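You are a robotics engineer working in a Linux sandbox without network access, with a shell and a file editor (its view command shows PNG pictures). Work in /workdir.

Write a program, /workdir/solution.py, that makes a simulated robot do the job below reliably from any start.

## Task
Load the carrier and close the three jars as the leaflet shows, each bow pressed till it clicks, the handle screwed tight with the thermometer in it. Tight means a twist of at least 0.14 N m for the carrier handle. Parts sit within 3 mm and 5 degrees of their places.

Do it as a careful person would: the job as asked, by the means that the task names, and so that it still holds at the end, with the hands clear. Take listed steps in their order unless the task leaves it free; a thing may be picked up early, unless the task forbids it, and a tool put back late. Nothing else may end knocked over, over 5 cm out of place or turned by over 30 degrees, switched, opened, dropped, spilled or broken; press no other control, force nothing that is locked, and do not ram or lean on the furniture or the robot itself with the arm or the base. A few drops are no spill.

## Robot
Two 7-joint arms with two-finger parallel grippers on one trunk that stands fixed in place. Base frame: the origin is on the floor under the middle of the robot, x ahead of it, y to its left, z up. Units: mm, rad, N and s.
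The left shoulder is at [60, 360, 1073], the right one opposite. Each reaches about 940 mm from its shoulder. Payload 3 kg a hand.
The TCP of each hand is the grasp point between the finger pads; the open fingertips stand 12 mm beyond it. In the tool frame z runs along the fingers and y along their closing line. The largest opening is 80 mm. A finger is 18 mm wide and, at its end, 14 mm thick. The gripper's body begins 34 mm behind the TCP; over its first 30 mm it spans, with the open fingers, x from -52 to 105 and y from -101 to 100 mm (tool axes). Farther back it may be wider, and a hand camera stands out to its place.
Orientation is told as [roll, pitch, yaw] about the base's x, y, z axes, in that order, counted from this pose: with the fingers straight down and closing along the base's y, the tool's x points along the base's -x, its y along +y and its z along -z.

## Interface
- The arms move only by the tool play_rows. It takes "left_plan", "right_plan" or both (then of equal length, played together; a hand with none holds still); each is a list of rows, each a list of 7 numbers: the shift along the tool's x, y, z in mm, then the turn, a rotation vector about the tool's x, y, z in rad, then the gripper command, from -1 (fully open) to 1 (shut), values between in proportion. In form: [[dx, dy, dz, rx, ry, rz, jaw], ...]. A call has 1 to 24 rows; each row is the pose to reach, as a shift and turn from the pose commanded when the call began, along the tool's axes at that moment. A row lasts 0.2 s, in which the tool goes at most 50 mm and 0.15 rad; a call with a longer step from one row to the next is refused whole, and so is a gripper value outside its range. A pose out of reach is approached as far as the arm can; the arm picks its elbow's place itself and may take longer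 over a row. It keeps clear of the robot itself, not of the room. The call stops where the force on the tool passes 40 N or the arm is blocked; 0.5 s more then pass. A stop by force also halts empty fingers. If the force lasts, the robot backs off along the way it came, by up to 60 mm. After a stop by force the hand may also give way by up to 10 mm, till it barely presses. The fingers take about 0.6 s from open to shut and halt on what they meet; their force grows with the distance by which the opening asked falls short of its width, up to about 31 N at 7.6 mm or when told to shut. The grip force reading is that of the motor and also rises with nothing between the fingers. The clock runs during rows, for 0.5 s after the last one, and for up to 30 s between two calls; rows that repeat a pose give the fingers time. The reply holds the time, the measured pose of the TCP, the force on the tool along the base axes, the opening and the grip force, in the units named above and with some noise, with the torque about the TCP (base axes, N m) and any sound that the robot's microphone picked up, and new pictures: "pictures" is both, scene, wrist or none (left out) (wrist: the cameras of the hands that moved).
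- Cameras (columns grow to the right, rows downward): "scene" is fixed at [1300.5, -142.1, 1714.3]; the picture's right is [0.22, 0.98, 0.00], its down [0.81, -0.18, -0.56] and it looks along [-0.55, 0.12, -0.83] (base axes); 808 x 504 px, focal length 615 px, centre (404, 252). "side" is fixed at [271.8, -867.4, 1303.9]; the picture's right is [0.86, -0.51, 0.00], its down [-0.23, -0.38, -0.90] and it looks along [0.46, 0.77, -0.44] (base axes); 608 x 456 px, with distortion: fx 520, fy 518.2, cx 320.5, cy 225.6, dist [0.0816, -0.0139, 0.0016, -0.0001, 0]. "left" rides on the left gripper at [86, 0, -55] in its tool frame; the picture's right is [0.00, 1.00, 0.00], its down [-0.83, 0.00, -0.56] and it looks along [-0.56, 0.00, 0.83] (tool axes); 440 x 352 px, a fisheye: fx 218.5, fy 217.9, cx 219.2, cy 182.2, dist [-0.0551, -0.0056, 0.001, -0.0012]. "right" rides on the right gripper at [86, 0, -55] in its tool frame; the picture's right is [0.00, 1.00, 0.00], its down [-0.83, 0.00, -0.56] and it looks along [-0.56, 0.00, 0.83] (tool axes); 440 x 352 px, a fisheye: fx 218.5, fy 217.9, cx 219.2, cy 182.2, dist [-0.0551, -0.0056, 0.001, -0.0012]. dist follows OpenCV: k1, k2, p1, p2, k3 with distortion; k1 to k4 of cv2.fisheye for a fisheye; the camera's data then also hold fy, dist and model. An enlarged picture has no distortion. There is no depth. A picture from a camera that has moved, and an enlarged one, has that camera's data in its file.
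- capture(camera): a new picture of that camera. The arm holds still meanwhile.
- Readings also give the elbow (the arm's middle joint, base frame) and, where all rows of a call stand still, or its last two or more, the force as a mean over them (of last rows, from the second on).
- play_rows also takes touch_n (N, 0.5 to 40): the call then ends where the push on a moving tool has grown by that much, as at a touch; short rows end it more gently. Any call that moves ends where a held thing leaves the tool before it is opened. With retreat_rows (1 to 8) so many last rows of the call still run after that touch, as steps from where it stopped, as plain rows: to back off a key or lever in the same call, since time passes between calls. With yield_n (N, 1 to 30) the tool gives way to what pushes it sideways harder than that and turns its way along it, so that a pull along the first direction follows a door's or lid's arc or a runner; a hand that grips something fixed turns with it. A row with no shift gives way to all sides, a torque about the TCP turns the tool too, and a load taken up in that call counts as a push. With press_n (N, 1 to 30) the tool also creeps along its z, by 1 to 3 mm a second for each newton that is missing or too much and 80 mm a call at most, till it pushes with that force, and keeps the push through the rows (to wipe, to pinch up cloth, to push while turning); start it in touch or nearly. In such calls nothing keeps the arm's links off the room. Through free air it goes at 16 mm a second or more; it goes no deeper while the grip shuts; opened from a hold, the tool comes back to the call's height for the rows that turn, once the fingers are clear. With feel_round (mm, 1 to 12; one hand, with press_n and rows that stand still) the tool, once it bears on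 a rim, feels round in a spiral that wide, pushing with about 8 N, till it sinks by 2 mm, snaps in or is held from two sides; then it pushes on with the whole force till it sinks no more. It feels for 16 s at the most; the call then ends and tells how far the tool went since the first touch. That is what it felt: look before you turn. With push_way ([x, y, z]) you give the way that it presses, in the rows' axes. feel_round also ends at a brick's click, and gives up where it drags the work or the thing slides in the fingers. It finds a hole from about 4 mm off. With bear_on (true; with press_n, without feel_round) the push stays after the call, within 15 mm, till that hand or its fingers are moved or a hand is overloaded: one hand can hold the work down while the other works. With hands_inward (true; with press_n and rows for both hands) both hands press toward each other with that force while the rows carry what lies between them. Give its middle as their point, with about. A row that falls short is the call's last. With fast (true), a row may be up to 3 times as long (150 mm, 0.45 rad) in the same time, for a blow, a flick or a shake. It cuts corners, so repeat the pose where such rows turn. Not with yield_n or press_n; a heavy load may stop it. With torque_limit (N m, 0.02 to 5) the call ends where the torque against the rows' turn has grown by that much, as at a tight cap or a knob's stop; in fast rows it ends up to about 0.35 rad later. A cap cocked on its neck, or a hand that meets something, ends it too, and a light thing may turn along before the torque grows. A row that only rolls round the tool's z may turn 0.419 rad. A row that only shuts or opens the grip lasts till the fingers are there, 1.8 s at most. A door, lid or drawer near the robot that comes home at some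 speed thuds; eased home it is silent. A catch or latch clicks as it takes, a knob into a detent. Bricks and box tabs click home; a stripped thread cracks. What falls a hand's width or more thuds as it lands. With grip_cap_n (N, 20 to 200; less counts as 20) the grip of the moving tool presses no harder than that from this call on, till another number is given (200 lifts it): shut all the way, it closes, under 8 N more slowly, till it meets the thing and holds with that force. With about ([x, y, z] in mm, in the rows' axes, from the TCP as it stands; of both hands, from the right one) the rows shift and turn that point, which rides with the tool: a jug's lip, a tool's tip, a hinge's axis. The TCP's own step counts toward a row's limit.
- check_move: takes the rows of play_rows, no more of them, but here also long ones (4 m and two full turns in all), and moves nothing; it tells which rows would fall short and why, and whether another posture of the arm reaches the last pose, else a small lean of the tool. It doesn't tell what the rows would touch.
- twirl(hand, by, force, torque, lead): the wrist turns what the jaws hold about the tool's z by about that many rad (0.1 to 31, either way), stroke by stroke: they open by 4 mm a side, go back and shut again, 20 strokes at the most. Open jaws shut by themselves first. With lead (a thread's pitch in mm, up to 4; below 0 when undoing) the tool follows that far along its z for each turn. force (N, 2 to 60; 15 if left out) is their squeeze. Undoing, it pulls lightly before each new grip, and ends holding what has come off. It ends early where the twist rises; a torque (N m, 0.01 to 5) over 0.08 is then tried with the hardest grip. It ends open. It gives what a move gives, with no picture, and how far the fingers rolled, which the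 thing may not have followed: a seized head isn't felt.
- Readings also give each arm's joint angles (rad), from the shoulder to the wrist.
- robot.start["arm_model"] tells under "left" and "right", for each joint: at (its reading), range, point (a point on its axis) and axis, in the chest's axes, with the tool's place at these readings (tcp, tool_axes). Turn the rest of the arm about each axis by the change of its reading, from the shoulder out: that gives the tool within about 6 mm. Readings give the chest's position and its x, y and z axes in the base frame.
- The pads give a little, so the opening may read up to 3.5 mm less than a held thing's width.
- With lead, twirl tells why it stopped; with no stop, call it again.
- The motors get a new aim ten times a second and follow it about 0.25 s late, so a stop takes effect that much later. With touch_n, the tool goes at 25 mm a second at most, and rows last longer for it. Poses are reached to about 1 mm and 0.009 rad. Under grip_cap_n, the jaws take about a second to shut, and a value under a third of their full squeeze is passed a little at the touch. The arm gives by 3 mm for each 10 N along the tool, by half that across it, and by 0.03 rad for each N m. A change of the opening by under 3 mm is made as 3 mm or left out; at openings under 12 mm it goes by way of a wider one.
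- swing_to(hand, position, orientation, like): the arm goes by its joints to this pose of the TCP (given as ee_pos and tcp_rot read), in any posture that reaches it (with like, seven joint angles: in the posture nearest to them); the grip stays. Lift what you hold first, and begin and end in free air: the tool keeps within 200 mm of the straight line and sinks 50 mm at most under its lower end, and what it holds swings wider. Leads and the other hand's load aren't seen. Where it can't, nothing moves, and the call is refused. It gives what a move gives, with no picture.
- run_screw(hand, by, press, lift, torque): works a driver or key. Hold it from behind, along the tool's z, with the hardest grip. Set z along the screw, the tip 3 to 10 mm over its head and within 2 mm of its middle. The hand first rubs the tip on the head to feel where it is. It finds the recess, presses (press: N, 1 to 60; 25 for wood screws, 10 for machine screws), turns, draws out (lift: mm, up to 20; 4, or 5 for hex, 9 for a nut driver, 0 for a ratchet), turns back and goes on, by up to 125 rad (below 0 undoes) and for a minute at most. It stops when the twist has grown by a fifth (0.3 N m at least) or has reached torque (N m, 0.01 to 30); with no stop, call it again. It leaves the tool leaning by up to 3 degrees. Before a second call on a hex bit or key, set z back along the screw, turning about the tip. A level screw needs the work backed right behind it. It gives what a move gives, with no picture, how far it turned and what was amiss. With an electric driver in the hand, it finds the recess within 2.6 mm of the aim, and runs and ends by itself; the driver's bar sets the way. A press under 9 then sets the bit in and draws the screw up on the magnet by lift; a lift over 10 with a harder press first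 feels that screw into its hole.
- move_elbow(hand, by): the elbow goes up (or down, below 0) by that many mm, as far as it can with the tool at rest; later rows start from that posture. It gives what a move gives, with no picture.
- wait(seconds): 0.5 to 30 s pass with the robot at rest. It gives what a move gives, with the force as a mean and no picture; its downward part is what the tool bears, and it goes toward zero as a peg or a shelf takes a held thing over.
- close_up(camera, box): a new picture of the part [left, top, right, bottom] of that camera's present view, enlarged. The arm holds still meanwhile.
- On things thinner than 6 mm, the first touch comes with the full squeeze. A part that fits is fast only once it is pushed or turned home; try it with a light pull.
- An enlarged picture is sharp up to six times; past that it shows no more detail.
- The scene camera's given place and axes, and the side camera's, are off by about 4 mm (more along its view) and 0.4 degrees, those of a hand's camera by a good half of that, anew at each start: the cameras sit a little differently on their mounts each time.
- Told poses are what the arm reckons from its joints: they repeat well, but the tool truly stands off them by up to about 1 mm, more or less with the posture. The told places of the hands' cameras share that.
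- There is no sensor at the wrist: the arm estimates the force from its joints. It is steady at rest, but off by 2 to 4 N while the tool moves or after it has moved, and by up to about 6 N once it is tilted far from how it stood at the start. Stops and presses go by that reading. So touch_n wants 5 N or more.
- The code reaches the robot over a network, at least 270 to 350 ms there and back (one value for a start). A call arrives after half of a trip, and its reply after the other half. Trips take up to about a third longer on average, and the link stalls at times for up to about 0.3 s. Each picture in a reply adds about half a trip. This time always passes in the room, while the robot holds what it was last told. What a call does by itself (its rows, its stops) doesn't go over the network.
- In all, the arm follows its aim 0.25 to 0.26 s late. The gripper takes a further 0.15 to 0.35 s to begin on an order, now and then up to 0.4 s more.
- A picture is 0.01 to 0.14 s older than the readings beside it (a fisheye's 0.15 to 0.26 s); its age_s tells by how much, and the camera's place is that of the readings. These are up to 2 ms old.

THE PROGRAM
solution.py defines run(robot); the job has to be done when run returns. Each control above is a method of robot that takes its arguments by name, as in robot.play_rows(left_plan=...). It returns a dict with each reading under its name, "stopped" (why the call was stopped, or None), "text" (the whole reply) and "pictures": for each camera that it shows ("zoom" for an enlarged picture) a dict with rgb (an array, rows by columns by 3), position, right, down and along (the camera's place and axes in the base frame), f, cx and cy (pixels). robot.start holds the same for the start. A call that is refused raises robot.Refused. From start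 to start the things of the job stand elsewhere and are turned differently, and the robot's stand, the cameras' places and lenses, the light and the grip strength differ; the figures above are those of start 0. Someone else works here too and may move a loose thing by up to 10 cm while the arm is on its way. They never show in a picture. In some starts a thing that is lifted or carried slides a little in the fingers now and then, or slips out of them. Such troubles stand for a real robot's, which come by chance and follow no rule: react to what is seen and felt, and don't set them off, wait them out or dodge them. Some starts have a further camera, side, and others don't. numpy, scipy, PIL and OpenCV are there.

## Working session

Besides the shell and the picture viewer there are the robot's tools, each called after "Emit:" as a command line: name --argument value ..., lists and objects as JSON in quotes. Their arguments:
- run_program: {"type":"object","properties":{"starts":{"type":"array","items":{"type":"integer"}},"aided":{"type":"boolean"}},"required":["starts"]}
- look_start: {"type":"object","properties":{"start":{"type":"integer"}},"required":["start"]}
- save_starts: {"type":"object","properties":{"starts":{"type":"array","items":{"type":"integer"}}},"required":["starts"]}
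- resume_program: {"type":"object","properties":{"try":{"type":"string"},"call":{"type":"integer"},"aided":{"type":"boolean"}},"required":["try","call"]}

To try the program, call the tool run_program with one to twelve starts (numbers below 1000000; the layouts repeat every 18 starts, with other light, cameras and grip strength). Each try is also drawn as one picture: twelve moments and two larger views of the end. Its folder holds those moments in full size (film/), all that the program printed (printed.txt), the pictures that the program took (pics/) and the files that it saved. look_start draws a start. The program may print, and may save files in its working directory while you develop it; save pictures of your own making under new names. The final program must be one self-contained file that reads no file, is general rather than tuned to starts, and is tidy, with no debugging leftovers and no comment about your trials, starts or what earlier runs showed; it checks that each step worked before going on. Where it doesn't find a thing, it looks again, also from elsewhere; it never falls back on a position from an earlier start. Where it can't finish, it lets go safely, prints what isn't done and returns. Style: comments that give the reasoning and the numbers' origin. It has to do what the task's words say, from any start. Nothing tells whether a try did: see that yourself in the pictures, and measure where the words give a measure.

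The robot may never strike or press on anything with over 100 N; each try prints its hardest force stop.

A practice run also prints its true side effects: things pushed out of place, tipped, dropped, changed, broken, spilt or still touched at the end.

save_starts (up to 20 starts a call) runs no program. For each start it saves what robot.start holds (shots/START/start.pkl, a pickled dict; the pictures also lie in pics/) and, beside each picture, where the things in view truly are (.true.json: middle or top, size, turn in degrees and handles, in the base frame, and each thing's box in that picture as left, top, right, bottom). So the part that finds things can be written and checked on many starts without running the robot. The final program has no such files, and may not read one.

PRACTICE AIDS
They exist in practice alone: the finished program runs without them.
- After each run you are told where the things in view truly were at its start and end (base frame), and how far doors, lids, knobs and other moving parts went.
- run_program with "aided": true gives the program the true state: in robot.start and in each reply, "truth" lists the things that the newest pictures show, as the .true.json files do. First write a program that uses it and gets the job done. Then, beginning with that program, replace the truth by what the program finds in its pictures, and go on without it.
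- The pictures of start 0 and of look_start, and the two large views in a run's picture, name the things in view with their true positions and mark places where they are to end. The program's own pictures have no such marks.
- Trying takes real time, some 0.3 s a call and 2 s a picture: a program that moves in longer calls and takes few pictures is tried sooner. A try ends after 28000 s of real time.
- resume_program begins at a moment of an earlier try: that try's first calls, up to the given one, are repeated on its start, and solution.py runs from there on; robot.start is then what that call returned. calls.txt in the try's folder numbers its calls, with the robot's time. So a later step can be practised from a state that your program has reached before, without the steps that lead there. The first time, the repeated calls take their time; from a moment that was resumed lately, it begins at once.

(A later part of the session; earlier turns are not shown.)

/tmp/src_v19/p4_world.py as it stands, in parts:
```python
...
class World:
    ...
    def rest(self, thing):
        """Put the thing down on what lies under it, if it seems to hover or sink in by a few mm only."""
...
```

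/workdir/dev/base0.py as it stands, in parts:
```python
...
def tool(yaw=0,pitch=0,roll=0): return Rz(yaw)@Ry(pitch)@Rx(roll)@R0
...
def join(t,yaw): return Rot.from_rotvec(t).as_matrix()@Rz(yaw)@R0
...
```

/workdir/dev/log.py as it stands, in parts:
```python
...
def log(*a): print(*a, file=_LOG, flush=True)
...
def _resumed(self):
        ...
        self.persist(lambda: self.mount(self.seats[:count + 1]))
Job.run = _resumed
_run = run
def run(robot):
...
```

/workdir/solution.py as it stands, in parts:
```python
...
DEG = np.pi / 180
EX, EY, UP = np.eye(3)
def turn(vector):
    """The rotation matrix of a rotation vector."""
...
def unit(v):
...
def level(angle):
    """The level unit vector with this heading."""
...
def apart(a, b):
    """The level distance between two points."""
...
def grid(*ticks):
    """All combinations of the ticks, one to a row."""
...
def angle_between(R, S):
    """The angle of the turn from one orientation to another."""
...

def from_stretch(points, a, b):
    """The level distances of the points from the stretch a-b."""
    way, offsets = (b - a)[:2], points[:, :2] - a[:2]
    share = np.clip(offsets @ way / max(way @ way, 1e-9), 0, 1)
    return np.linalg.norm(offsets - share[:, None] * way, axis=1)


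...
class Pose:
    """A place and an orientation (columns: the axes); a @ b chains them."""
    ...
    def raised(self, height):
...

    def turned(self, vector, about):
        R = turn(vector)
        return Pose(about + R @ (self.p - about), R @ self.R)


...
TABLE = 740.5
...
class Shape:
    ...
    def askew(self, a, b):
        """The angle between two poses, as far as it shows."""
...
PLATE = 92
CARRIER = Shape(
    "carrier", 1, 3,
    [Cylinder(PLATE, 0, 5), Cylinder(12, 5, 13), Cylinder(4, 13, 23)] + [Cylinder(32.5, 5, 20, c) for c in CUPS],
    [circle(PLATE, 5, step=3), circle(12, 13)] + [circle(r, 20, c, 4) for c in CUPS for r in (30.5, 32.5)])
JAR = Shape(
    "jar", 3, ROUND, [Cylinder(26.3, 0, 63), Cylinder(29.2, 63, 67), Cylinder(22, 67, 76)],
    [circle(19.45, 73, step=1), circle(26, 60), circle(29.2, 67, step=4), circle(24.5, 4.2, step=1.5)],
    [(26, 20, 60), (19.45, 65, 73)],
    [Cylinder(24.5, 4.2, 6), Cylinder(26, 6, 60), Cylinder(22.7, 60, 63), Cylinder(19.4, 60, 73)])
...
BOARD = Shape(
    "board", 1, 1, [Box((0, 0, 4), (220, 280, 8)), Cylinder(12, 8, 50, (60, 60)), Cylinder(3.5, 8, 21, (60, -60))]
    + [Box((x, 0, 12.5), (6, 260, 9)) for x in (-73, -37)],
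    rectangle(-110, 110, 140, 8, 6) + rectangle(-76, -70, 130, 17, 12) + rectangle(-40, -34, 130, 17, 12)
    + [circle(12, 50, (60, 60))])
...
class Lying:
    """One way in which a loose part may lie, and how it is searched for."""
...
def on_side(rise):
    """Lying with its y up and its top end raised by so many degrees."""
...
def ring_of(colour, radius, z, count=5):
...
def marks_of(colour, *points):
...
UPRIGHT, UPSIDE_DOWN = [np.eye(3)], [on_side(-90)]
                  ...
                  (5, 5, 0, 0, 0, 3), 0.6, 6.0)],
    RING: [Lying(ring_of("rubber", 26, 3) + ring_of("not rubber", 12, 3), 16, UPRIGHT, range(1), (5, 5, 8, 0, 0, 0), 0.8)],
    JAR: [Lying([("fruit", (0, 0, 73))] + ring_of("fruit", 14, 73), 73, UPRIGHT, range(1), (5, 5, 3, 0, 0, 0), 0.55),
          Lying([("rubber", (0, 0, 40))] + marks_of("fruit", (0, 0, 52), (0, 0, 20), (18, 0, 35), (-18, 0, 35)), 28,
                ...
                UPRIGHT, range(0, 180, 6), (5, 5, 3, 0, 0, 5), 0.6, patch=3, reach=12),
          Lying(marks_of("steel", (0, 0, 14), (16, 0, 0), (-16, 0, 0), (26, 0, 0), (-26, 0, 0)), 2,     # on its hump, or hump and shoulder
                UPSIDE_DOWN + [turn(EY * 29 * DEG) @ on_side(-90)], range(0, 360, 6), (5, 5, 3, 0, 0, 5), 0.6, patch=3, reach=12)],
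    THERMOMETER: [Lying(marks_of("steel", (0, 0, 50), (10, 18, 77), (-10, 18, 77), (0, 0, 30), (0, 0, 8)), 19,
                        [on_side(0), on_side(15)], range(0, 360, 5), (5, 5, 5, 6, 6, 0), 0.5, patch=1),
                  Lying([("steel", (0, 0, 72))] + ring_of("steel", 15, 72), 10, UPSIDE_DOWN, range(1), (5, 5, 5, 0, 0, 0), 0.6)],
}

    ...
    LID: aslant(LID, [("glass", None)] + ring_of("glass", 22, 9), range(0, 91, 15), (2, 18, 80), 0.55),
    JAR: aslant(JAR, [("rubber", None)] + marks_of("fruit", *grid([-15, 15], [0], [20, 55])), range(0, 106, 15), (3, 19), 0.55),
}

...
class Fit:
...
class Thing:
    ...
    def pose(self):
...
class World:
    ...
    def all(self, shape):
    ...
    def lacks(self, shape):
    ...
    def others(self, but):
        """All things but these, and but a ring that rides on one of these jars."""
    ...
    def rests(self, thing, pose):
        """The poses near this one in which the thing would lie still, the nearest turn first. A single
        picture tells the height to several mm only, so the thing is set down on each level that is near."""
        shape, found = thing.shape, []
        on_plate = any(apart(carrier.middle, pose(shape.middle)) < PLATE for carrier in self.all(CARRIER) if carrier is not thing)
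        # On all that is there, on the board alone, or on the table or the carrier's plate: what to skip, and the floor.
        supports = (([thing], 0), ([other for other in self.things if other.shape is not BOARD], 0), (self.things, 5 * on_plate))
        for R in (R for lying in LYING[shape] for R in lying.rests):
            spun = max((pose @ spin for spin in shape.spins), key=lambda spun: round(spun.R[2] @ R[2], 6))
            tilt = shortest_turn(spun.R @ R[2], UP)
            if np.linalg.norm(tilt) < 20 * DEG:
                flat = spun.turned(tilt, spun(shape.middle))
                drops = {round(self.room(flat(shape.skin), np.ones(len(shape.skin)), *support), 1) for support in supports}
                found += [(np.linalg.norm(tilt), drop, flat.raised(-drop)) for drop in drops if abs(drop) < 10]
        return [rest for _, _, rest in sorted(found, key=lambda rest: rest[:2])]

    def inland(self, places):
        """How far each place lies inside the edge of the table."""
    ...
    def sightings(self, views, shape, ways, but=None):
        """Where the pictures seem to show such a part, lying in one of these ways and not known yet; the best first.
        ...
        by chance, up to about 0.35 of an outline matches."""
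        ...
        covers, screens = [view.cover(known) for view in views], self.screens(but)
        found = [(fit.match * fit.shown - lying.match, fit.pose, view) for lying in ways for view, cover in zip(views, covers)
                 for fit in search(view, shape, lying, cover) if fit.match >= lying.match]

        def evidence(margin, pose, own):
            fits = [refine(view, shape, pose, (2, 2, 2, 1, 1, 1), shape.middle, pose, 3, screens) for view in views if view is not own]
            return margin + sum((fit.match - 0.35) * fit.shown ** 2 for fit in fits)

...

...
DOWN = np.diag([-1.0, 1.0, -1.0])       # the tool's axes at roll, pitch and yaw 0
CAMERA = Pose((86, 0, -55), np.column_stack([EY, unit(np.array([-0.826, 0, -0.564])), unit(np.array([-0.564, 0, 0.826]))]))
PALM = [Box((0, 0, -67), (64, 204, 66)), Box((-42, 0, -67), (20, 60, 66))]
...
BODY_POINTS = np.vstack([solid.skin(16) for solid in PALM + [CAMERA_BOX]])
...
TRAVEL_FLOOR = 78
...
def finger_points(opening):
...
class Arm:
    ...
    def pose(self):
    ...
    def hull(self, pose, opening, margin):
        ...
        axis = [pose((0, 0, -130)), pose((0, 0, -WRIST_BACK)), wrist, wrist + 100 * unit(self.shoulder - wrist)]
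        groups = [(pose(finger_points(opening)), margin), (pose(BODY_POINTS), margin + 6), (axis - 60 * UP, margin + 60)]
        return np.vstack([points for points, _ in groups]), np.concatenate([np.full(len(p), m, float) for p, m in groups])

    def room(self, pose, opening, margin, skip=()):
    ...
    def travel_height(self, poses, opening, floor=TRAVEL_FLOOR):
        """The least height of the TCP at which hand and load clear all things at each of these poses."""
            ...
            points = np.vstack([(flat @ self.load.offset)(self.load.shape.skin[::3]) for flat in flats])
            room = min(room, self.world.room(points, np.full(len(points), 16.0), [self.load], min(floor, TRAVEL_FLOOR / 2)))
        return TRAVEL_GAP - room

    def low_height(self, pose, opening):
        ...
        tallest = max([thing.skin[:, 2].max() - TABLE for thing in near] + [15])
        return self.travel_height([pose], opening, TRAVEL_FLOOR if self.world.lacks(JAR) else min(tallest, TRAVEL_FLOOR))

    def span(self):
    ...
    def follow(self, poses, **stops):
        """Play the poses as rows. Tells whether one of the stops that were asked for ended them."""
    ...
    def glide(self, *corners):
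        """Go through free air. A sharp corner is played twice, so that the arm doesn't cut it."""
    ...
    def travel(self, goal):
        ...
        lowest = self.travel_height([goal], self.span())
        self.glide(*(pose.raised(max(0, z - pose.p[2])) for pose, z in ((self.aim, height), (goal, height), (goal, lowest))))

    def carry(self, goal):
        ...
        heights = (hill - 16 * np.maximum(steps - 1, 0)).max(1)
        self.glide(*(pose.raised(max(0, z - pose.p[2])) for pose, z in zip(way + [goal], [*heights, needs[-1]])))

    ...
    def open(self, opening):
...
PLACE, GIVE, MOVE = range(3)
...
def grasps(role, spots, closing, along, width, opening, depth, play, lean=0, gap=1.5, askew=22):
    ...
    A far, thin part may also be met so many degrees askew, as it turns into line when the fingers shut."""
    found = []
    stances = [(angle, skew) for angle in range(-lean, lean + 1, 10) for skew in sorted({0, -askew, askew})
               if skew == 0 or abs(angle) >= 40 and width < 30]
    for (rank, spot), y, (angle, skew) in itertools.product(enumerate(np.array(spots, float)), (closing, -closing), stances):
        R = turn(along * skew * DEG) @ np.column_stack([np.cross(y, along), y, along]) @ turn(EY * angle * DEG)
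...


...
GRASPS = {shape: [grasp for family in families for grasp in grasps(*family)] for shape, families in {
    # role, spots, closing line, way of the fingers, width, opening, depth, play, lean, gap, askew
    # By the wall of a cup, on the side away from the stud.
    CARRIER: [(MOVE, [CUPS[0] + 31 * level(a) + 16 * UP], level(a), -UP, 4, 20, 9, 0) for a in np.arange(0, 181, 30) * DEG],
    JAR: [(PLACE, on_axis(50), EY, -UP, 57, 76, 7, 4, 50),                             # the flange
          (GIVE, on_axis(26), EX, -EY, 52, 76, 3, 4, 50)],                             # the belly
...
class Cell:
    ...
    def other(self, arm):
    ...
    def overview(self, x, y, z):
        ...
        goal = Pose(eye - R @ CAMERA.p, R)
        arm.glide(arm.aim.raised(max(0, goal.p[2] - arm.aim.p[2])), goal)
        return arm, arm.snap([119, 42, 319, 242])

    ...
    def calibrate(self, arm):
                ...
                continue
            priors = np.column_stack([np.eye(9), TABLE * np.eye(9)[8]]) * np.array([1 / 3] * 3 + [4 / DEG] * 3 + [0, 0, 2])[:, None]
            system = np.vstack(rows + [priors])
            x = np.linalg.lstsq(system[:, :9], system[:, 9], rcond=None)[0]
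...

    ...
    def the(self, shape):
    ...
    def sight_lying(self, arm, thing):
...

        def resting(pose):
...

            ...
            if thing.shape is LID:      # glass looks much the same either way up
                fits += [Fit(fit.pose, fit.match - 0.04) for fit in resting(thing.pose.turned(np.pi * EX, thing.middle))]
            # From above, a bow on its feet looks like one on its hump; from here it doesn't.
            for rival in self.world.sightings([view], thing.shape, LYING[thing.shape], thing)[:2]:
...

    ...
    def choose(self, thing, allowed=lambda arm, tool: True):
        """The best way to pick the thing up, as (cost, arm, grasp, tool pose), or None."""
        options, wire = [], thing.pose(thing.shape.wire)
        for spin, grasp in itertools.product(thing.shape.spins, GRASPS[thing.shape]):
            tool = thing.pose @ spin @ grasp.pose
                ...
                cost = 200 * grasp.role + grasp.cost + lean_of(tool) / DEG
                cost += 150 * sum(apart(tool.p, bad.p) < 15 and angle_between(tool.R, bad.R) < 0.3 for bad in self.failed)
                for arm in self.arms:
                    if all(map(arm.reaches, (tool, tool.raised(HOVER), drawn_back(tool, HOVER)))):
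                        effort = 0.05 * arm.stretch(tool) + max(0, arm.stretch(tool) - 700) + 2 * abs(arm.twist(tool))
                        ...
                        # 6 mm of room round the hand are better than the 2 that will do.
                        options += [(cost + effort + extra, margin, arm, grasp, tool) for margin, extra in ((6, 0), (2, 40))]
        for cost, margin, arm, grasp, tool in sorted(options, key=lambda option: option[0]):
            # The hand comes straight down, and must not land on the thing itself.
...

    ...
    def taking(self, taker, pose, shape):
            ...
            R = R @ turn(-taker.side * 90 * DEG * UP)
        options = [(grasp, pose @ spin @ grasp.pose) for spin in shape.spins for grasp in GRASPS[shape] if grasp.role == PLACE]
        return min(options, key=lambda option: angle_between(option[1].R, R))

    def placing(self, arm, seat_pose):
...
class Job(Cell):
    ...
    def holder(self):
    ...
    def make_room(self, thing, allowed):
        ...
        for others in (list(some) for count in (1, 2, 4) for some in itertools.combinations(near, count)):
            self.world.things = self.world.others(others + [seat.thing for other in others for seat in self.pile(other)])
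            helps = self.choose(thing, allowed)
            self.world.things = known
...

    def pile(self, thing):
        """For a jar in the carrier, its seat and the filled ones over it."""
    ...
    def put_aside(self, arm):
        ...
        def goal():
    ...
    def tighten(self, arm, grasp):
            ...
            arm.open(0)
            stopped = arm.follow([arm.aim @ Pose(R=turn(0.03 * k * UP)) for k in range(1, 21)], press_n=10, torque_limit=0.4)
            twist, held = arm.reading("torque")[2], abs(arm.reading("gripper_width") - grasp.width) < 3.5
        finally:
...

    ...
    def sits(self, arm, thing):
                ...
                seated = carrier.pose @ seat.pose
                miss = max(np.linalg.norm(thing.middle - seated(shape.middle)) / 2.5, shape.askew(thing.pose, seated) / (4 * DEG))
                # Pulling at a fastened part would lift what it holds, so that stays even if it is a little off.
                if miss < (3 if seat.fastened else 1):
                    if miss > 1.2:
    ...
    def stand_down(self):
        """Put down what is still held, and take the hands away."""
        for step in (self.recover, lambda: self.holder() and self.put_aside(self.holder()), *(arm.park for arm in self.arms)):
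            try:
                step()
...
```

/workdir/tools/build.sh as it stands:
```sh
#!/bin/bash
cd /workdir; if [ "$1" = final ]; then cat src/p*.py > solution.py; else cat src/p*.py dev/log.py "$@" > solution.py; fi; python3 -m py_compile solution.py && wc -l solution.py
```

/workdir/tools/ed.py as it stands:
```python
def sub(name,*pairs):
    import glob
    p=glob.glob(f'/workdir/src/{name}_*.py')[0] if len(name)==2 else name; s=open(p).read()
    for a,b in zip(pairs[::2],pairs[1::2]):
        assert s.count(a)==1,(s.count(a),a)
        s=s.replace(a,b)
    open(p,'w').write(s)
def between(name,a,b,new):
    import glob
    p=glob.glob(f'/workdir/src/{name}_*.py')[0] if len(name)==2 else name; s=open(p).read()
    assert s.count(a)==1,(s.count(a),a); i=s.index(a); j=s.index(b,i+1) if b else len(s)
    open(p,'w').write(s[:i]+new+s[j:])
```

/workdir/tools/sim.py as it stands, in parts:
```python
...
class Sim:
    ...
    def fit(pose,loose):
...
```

```bash
cd /workdir; cp -r src /tmp/src_v38; python3 - <<'E'
exec(open('tools/ed.py').read())
import re,glob
sub('p1','def from_stretch(points, a, b):','''def from_point(points, point):
    """The level distances of the points from another."""
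    return np.hypot(*(points - point)[:, :2].T)


def from_stretch(points, a, b):''')
for p in sorted(glob.glob('src/p[4-8]*.py')):
    s=open(p).read()
    s,n=re.subn(r'np\.hypot\(\*\((\S+) - (\S+?)\)\[:, :2\]\.T\)',r'from_point(\1, \2)',s); print(p,n); open(p,'w').write(s)
sub('p2','''ring_of("not rubber", 12, 3), 16, UPRIGHT, range(1), (5, 5, 8, 0, 0, 0), 0.8)],''','''ring_of("not rubber", 12, 3), 16, UPRIGHT, range(1),
                 (5, 5, 8, 0, 0, 0), 0.8)],''',
'''          Lying(marks_of("steel", (0, 0, 14), (16, 0, 0), (-16, 0, 0), (26, 0, 0), (-26, 0, 0)), 2,     # on its hump, or hump and shoulder
                UPSIDE_DOWN + [turn(EY * 29 * DEG) @ on_side(-90)], range(0, 360, 6), (5, 5, 3, 0, 0, 5), 0.6, patch=3, reach=12)],''',
'''          Lying(marks_of("steel", (0, 0, 14), (16, 0, 0), (-16, 0, 0), (26, 0, 0), (-26, 0, 0)), 2,
                UPSIDE_DOWN + [turn(EY * 29 * DEG) @ on_side(-90)],     # on its hump, or on hump and shoulder
                range(0, 360, 6), (5, 5, 3, 0, 0, 5), 0.6, patch=3, reach=12)],''',
'''10, UPSIDE_DOWN, range(1), (5, 5, 5, 0, 0, 0), 0.6)],''','''10, UPSIDE_DOWN, range(1),
                        (5, 5, 5, 0, 0, 0), 0.6)],''',
'''*grid([-15, 15], [0], [20, 55])), range(0, 106, 15), (3, 19), 0.55),''','''*grid([-15, 15], [0], [20, 55])),
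                range(0, 106, 15), (3, 19), 0.55),''')
sub('p4','''        shape, found = thing.shape, []
        on_plate = any(apart(carrier.middle, pose(shape.middle)) < PLATE for carrier in self.all(CARRIER) if carrier is not thing)
        # On all that is there, on the board alone, or on the table or the carrier's plate: what to skip, and the floor.
        supports = (([thing], 0), ([other for other in self.things if other.shape is not BOARD], 0), (self.things, 5 * on_plate))
''','''        shape, found = thing.shape, []
        on_plate = any(apart(carrier.middle, pose(shape.middle)) < PLATE
                       for carrier in self.all(CARRIER) if carrier is not thing)
        # On all that is there, on the board alone, or on the table or the carrier's plate: what to skip, and the floor.
        but_board = [other for other in self.things if other.shape is not BOARD]
        supports = (([thing], 0), (but_board, 0), (self.things, 5 * on_plate))
''','''                drops = {round(self.room(flat(shape.skin), np.ones(len(shape.skin)), *support), 1) for support in supports}
''','''                skin = flat(shape.skin)
                drops = {round(self.room(skin, np.ones(len(skin)), *support), 1) for support in supports}
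''','''        found = [(fit.match * fit.shown - lying.match, fit.pose, view) for lying in ways for view, cover in zip(views, covers)
''','''        found = [(fit.match * fit.shown - lying.match, fit.pose, view)
                 for lying in ways for view, cover in zip(views, covers)
''','''shape.middle, pose, 3, screens) for view in views if view is not own]''','''shape.middle, pose, 3, screens)
                    for view in views if view is not own]''')
sub('p5','''CAMERA = Pose((86, 0, -55), np.column_stack([EY, unit(np.array([-0.826, 0, -0.564])), unit(np.array([-0.564, 0, 0.826]))]))''',
'''CAMERA = Pose((86, 0, -55), unit(np.array([EY, (-0.826, 0, -0.564), (-0.564, 0, 0.826)])).T)''',
'''        groups = [(pose(finger_points(opening)), margin), (pose(BODY_POINTS), margin + 6), (axis - 60 * UP, margin + 60)]
        return np.vstack([points for points, _ in groups]), np.concatenate([np.full(len(p), m, float) for p, m in groups])
''','''        groups = [pose(finger_points(opening)), pose(BODY_POINTS), axis - 60 * UP]
        return np.vstack(groups), margin + np.repeat([0.0, 6.0, 60.0], [len(points) for points in groups])
''','''            room = min(room, self.world.room(points, np.full(len(points), 16.0), [self.load], min(floor, TRAVEL_FLOOR / 2)))
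''','''            margins = np.full(len(points), 16.0)
            room = min(room, self.world.room(points, margins, [self.load], min(floor, TRAVEL_FLOOR / 2)))
''','''        return self.travel_height([pose], opening, TRAVEL_FLOOR if self.world.lacks(JAR) else min(tallest, TRAVEL_FLOOR))
''','''        floor = TRAVEL_FLOOR if self.world.lacks(JAR) else min(tallest, TRAVEL_FLOOR)
        return self.travel_height([pose], opening, floor)
''','''        self.glide(*(pose.raised(max(0, z - pose.p[2])) for pose, z in ((self.aim, height), (goal, height), (goal, lowest))))
''','''        self.glide(self.aim.at_least(height), goal.at_least(height), goal.at_least(lowest))
''','''pose.raised(max(0, z - pose.p[2])) for pose, z in zip(way''','''pose.at_least(z) for pose, z in zip(way''')
sub('p1','''    def turned(self, vector, about):''','''    def at_least(self, z):
        return self.raised(max(0, z - self.p[2]))

    def turned(self, vector, about):''')
sub('p6','''    found = []
''','''    found, spots = [], np.array(spots, float)
''','enumerate(np.array(spots, float))','enumerate(spots)',
'''level(a), -UP, 4, 20, 9, 0) for a in np.arange(0, 181, 30) * DEG],''','''level(a), -UP, 4, 20, 9, 0)
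              for a in np.arange(0, 181, 30) * DEG],''')
sub('p7','arm.aim.raised(max(0, goal.p[2] - arm.aim.p[2]))','arm.aim.at_least(goal.p[2])',
'''            priors = np.column_stack([np.eye(9), TABLE * np.eye(9)[8]]) * np.array([1 / 3] * 3 + [4 / DEG] * 3 + [0, 0, 2])[:, None]
''','''            # What is known beforehand: the mount to 3 mm and a quarter of a degree, the table to 0.5 mm.
            weights = np.array([1 / 3] * 3 + [4 / DEG] * 3 + [0, 0, 2])
            priors = np.column_stack([np.eye(9), TABLE * np.eye(9)[8]]) * weights[:, None]
''','''                fits += [Fit(fit.pose, fit.match - 0.04) for fit in resting(thing.pose.turned(np.pi * EX, thing.middle))]
''','''                flipped = thing.pose.turned(np.pi * EX, thing.middle)
                fits += [Fit(fit.pose, fit.match - 0.04) for fit in resting(flipped)]
''','''                cost += 150 * sum(apart(tool.p, bad.p) < 15 and angle_between(tool.R, bad.R) < 0.3 for bad in self.failed)
''','''                cost += 150 * sum(apart(tool.p, bad.p) < 15 and angle_between(tool.R, bad.R) < 0.3
                                  for bad in self.failed)
''','''                        options += [(cost + effort + extra, margin, arm, grasp, tool) for margin, extra in ((6, 0), (2, 40))]
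''','''                        options += [(cost + effort, 6, arm, grasp, tool), (cost + effort + 40, 2, arm, grasp, tool)]
''','''        """The best way to pick the thing up, as (cost, arm, grasp, tool pose), or None."""
''','''        """The best way to pick the thing up, as (cost, arm, grasp, tool pose), or None.
        Costs count in degrees of lean; each further grip that a grasp leads to outweighs all the rest."""
''','''        safety = np.minimum(self.world.inland(places), 150) + np.minimum(from_point(places, self.the(CARRIER).middle), 250)
        for place in places[np.argsort(0.2 * np.abs(places[:, 1]) + 0.1 * places[:, 0] - np.minimum(free, 100) - safety)]:
''','''        off_carrier = from_point(places, self.the(CARRIER).middle)
        safety = np.minimum(self.world.inland(places), 150) + np.minimum(off_carrier, 250) + np.minimum(free, 100)
        for place in places[np.argsort(0.2 * np.abs(places[:, 1]) + 0.1 * places[:, 0] - safety)]:
''','''        options = [(grasp, pose @ spin @ grasp.pose) for spin in shape.spins for grasp in GRASPS[shape] if grasp.role == PLACE]
''','''        options = [(grasp, pose @ spin @ grasp.pose)
                   for spin in shape.spins for grasp in GRASPS[shape] if grasp.role == PLACE]
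''')
sub('p8','''            self.world.things = self.world.others(others + [seat.thing for other in others for seat in self.pile(other)])
''','''            riders = [seat.thing for other in others for seat in self.pile(other)]
            self.world.things = self.world.others(others + riders)
''','''            stopped = arm.follow([arm.aim @ Pose(R=turn(0.03 * k * UP)) for k in range(1, 21)], press_n=10, torque_limit=0.4)
''','''            stroke = [arm.aim @ Pose(R=turn(0.03 * k * UP)) for k in range(1, 21)]
            stopped = arm.follow(stroke, press_n=10, torque_limit=0.4)
''','''                miss = max(np.linalg.norm(thing.middle - seated(shape.middle)) / 2.5, shape.askew(thing.pose, seated) / (4 * DEG))
''','''                miss = max(np.linalg.norm(thing.middle - seated(shape.middle)) / 2.5,
                           shape.askew(thing.pose, seated) / (4 * DEG))
''','''        for step in (self.recover, lambda: self.holder() and self.put_aside(self.holder()), *(arm.park for arm in self.arms)):
''','''        def unload():
            if arm := self.holder():
                self.put_aside(arm)

        for step in (self.recover, unload, *(arm.park for arm in self.arms)):
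''')
s=open('dev/log.py').read()
s=s.replace('''Job.run = _resumed
''','''def _traced(self):
    try: _resumed(self)
    except Trouble: raise
    except Exception: log(traceback.format_exc()); raise
Job.run = _traced
''');open('dev/log.py','w').write(s)
E
tools/build.sh final; awk 'length>120{print FNR": "$0}' solution.py; grep -n "from_point" solution.py | cut -c1-150
cat > /tmp/cmp.py <<'E'
import glob,numpy as np
def ns(d):
    n={'__name__':'m'}; import sys,types; m=types.ModuleType('m'); sys.modules['m']=m
    exec(compile(''.join(open(f).read() for f in sorted(glob.glob(d+'/p*.py'))),'s','exec'),m.__dict__); return m
a,b=ns('/tmp/src_v38'),ns('/workdir/src'); print(np.abs(a.CAMERA.R-b.CAMERA.R).max())
E
python3 /tmp/cmp.py; (C=1 timeout 400 python3 tools/sim.py 0 3 2 2 > /tmp/a.txt 2>&1 &); C=1 timeout 400 python3 tools/sim.py 25 27 2 2 | cut -c1-200; sleep 30; cut -c1-200 /tmp/a.txt
```

```text
src/p4_world.py 1
src/p5_arm.py 0
src/p6_grasps.py 0
src/p7_job.py 3
src/p8_steps.py 1
1886 solution.py
68:def from_point(points, point):
657:            near = from_point(points, thing.middle) < thing.shape.radius + 1.5 * margins
1441:        stretch = from_point(places, arm.shoulder)
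1442:        merit = np.minimum(free, 130) - 0.05 * from_point(places, thing.middle) - np.maximum(stretch - 740, 0)
1472:        off_carrier = from_point(places, self.the(CARRIER).middle)
1718:                  if not thing.base and from_point(thing.skin, middle).min() < PLATE + 5]
0.0
25 ok 320 picks 21 22s ['move jar [701. 326. 778.]', 'move jar [689. 423. 778.]', 'drop jar [615. 399. 778.] z1.0', 'drop bow [850. 277. 746.] z0.0'] []
26 ok 352 picks 24 26s ['drop ring [ 656. -124.  759.] z1.0', 'drop lid [778. 234. 747.] z1.0', 'move lid [763. 185. 747.]', 'move bow [555. 575. 746.]'] []
27 ok 370 picks 25 27s ['move lid [845. -26. 747.]', 'drop jar [702. 146. 778.] z1.0', 'drop jar [761.  51. 778.] z1.0', 'move ring [ 716. -435.  750.]'] []
0 ok 345 picks 23 28s ['drop lid [ 661. -354.  755.] z1.0', 'move jar [763. 260. 778.]', 'drop ring [ 798. -167.  742.] z1.0', 'move lid [611. 483. 747.]'] []
1 ok 352 picks 23 26s ['move jar [713. 472. 778.]', 'drop lid [ 736. -283.  755.] z1.0', 'move lid [799. 270. 747.]', 'drop bow [ 600. -251.  754.] z0.0'] []
2 ok 351 picks 23 26s ['drop jar [879. 272. 778.] z1.0', 'move ring [ 637. -222.  750.]', 'drop bow [852. 240. 760.] z1.0', 'move bow [847. 293. 746.]'] []
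3 ok 332 picks 22 22s ['drop ring [ 622. -150.  759.] z1.0', 'drop bow [715. 528. 746.] z0.0', 'move bow [652. 498. 746.]', 'move bow [798. 355. 746.]'] []
```

```bash
cd /workdir; python3 - <<'E'
exec(open('tools/ed.py').read())
sub('p7','each further grip that a grasp leads to outweighs all the rest.','a further grip that the grasp leads to outweighs any lean.')
E
tools/build.sh final; rm -rf /tmp/src_v39; cp -r src /tmp/src_v39; cp solution.py /tmp/final_v39.py; md5sum solution.py
```

```text
1886 solution.py
8f329883887339c9bc0a4d9477b729e4  solution.py
```

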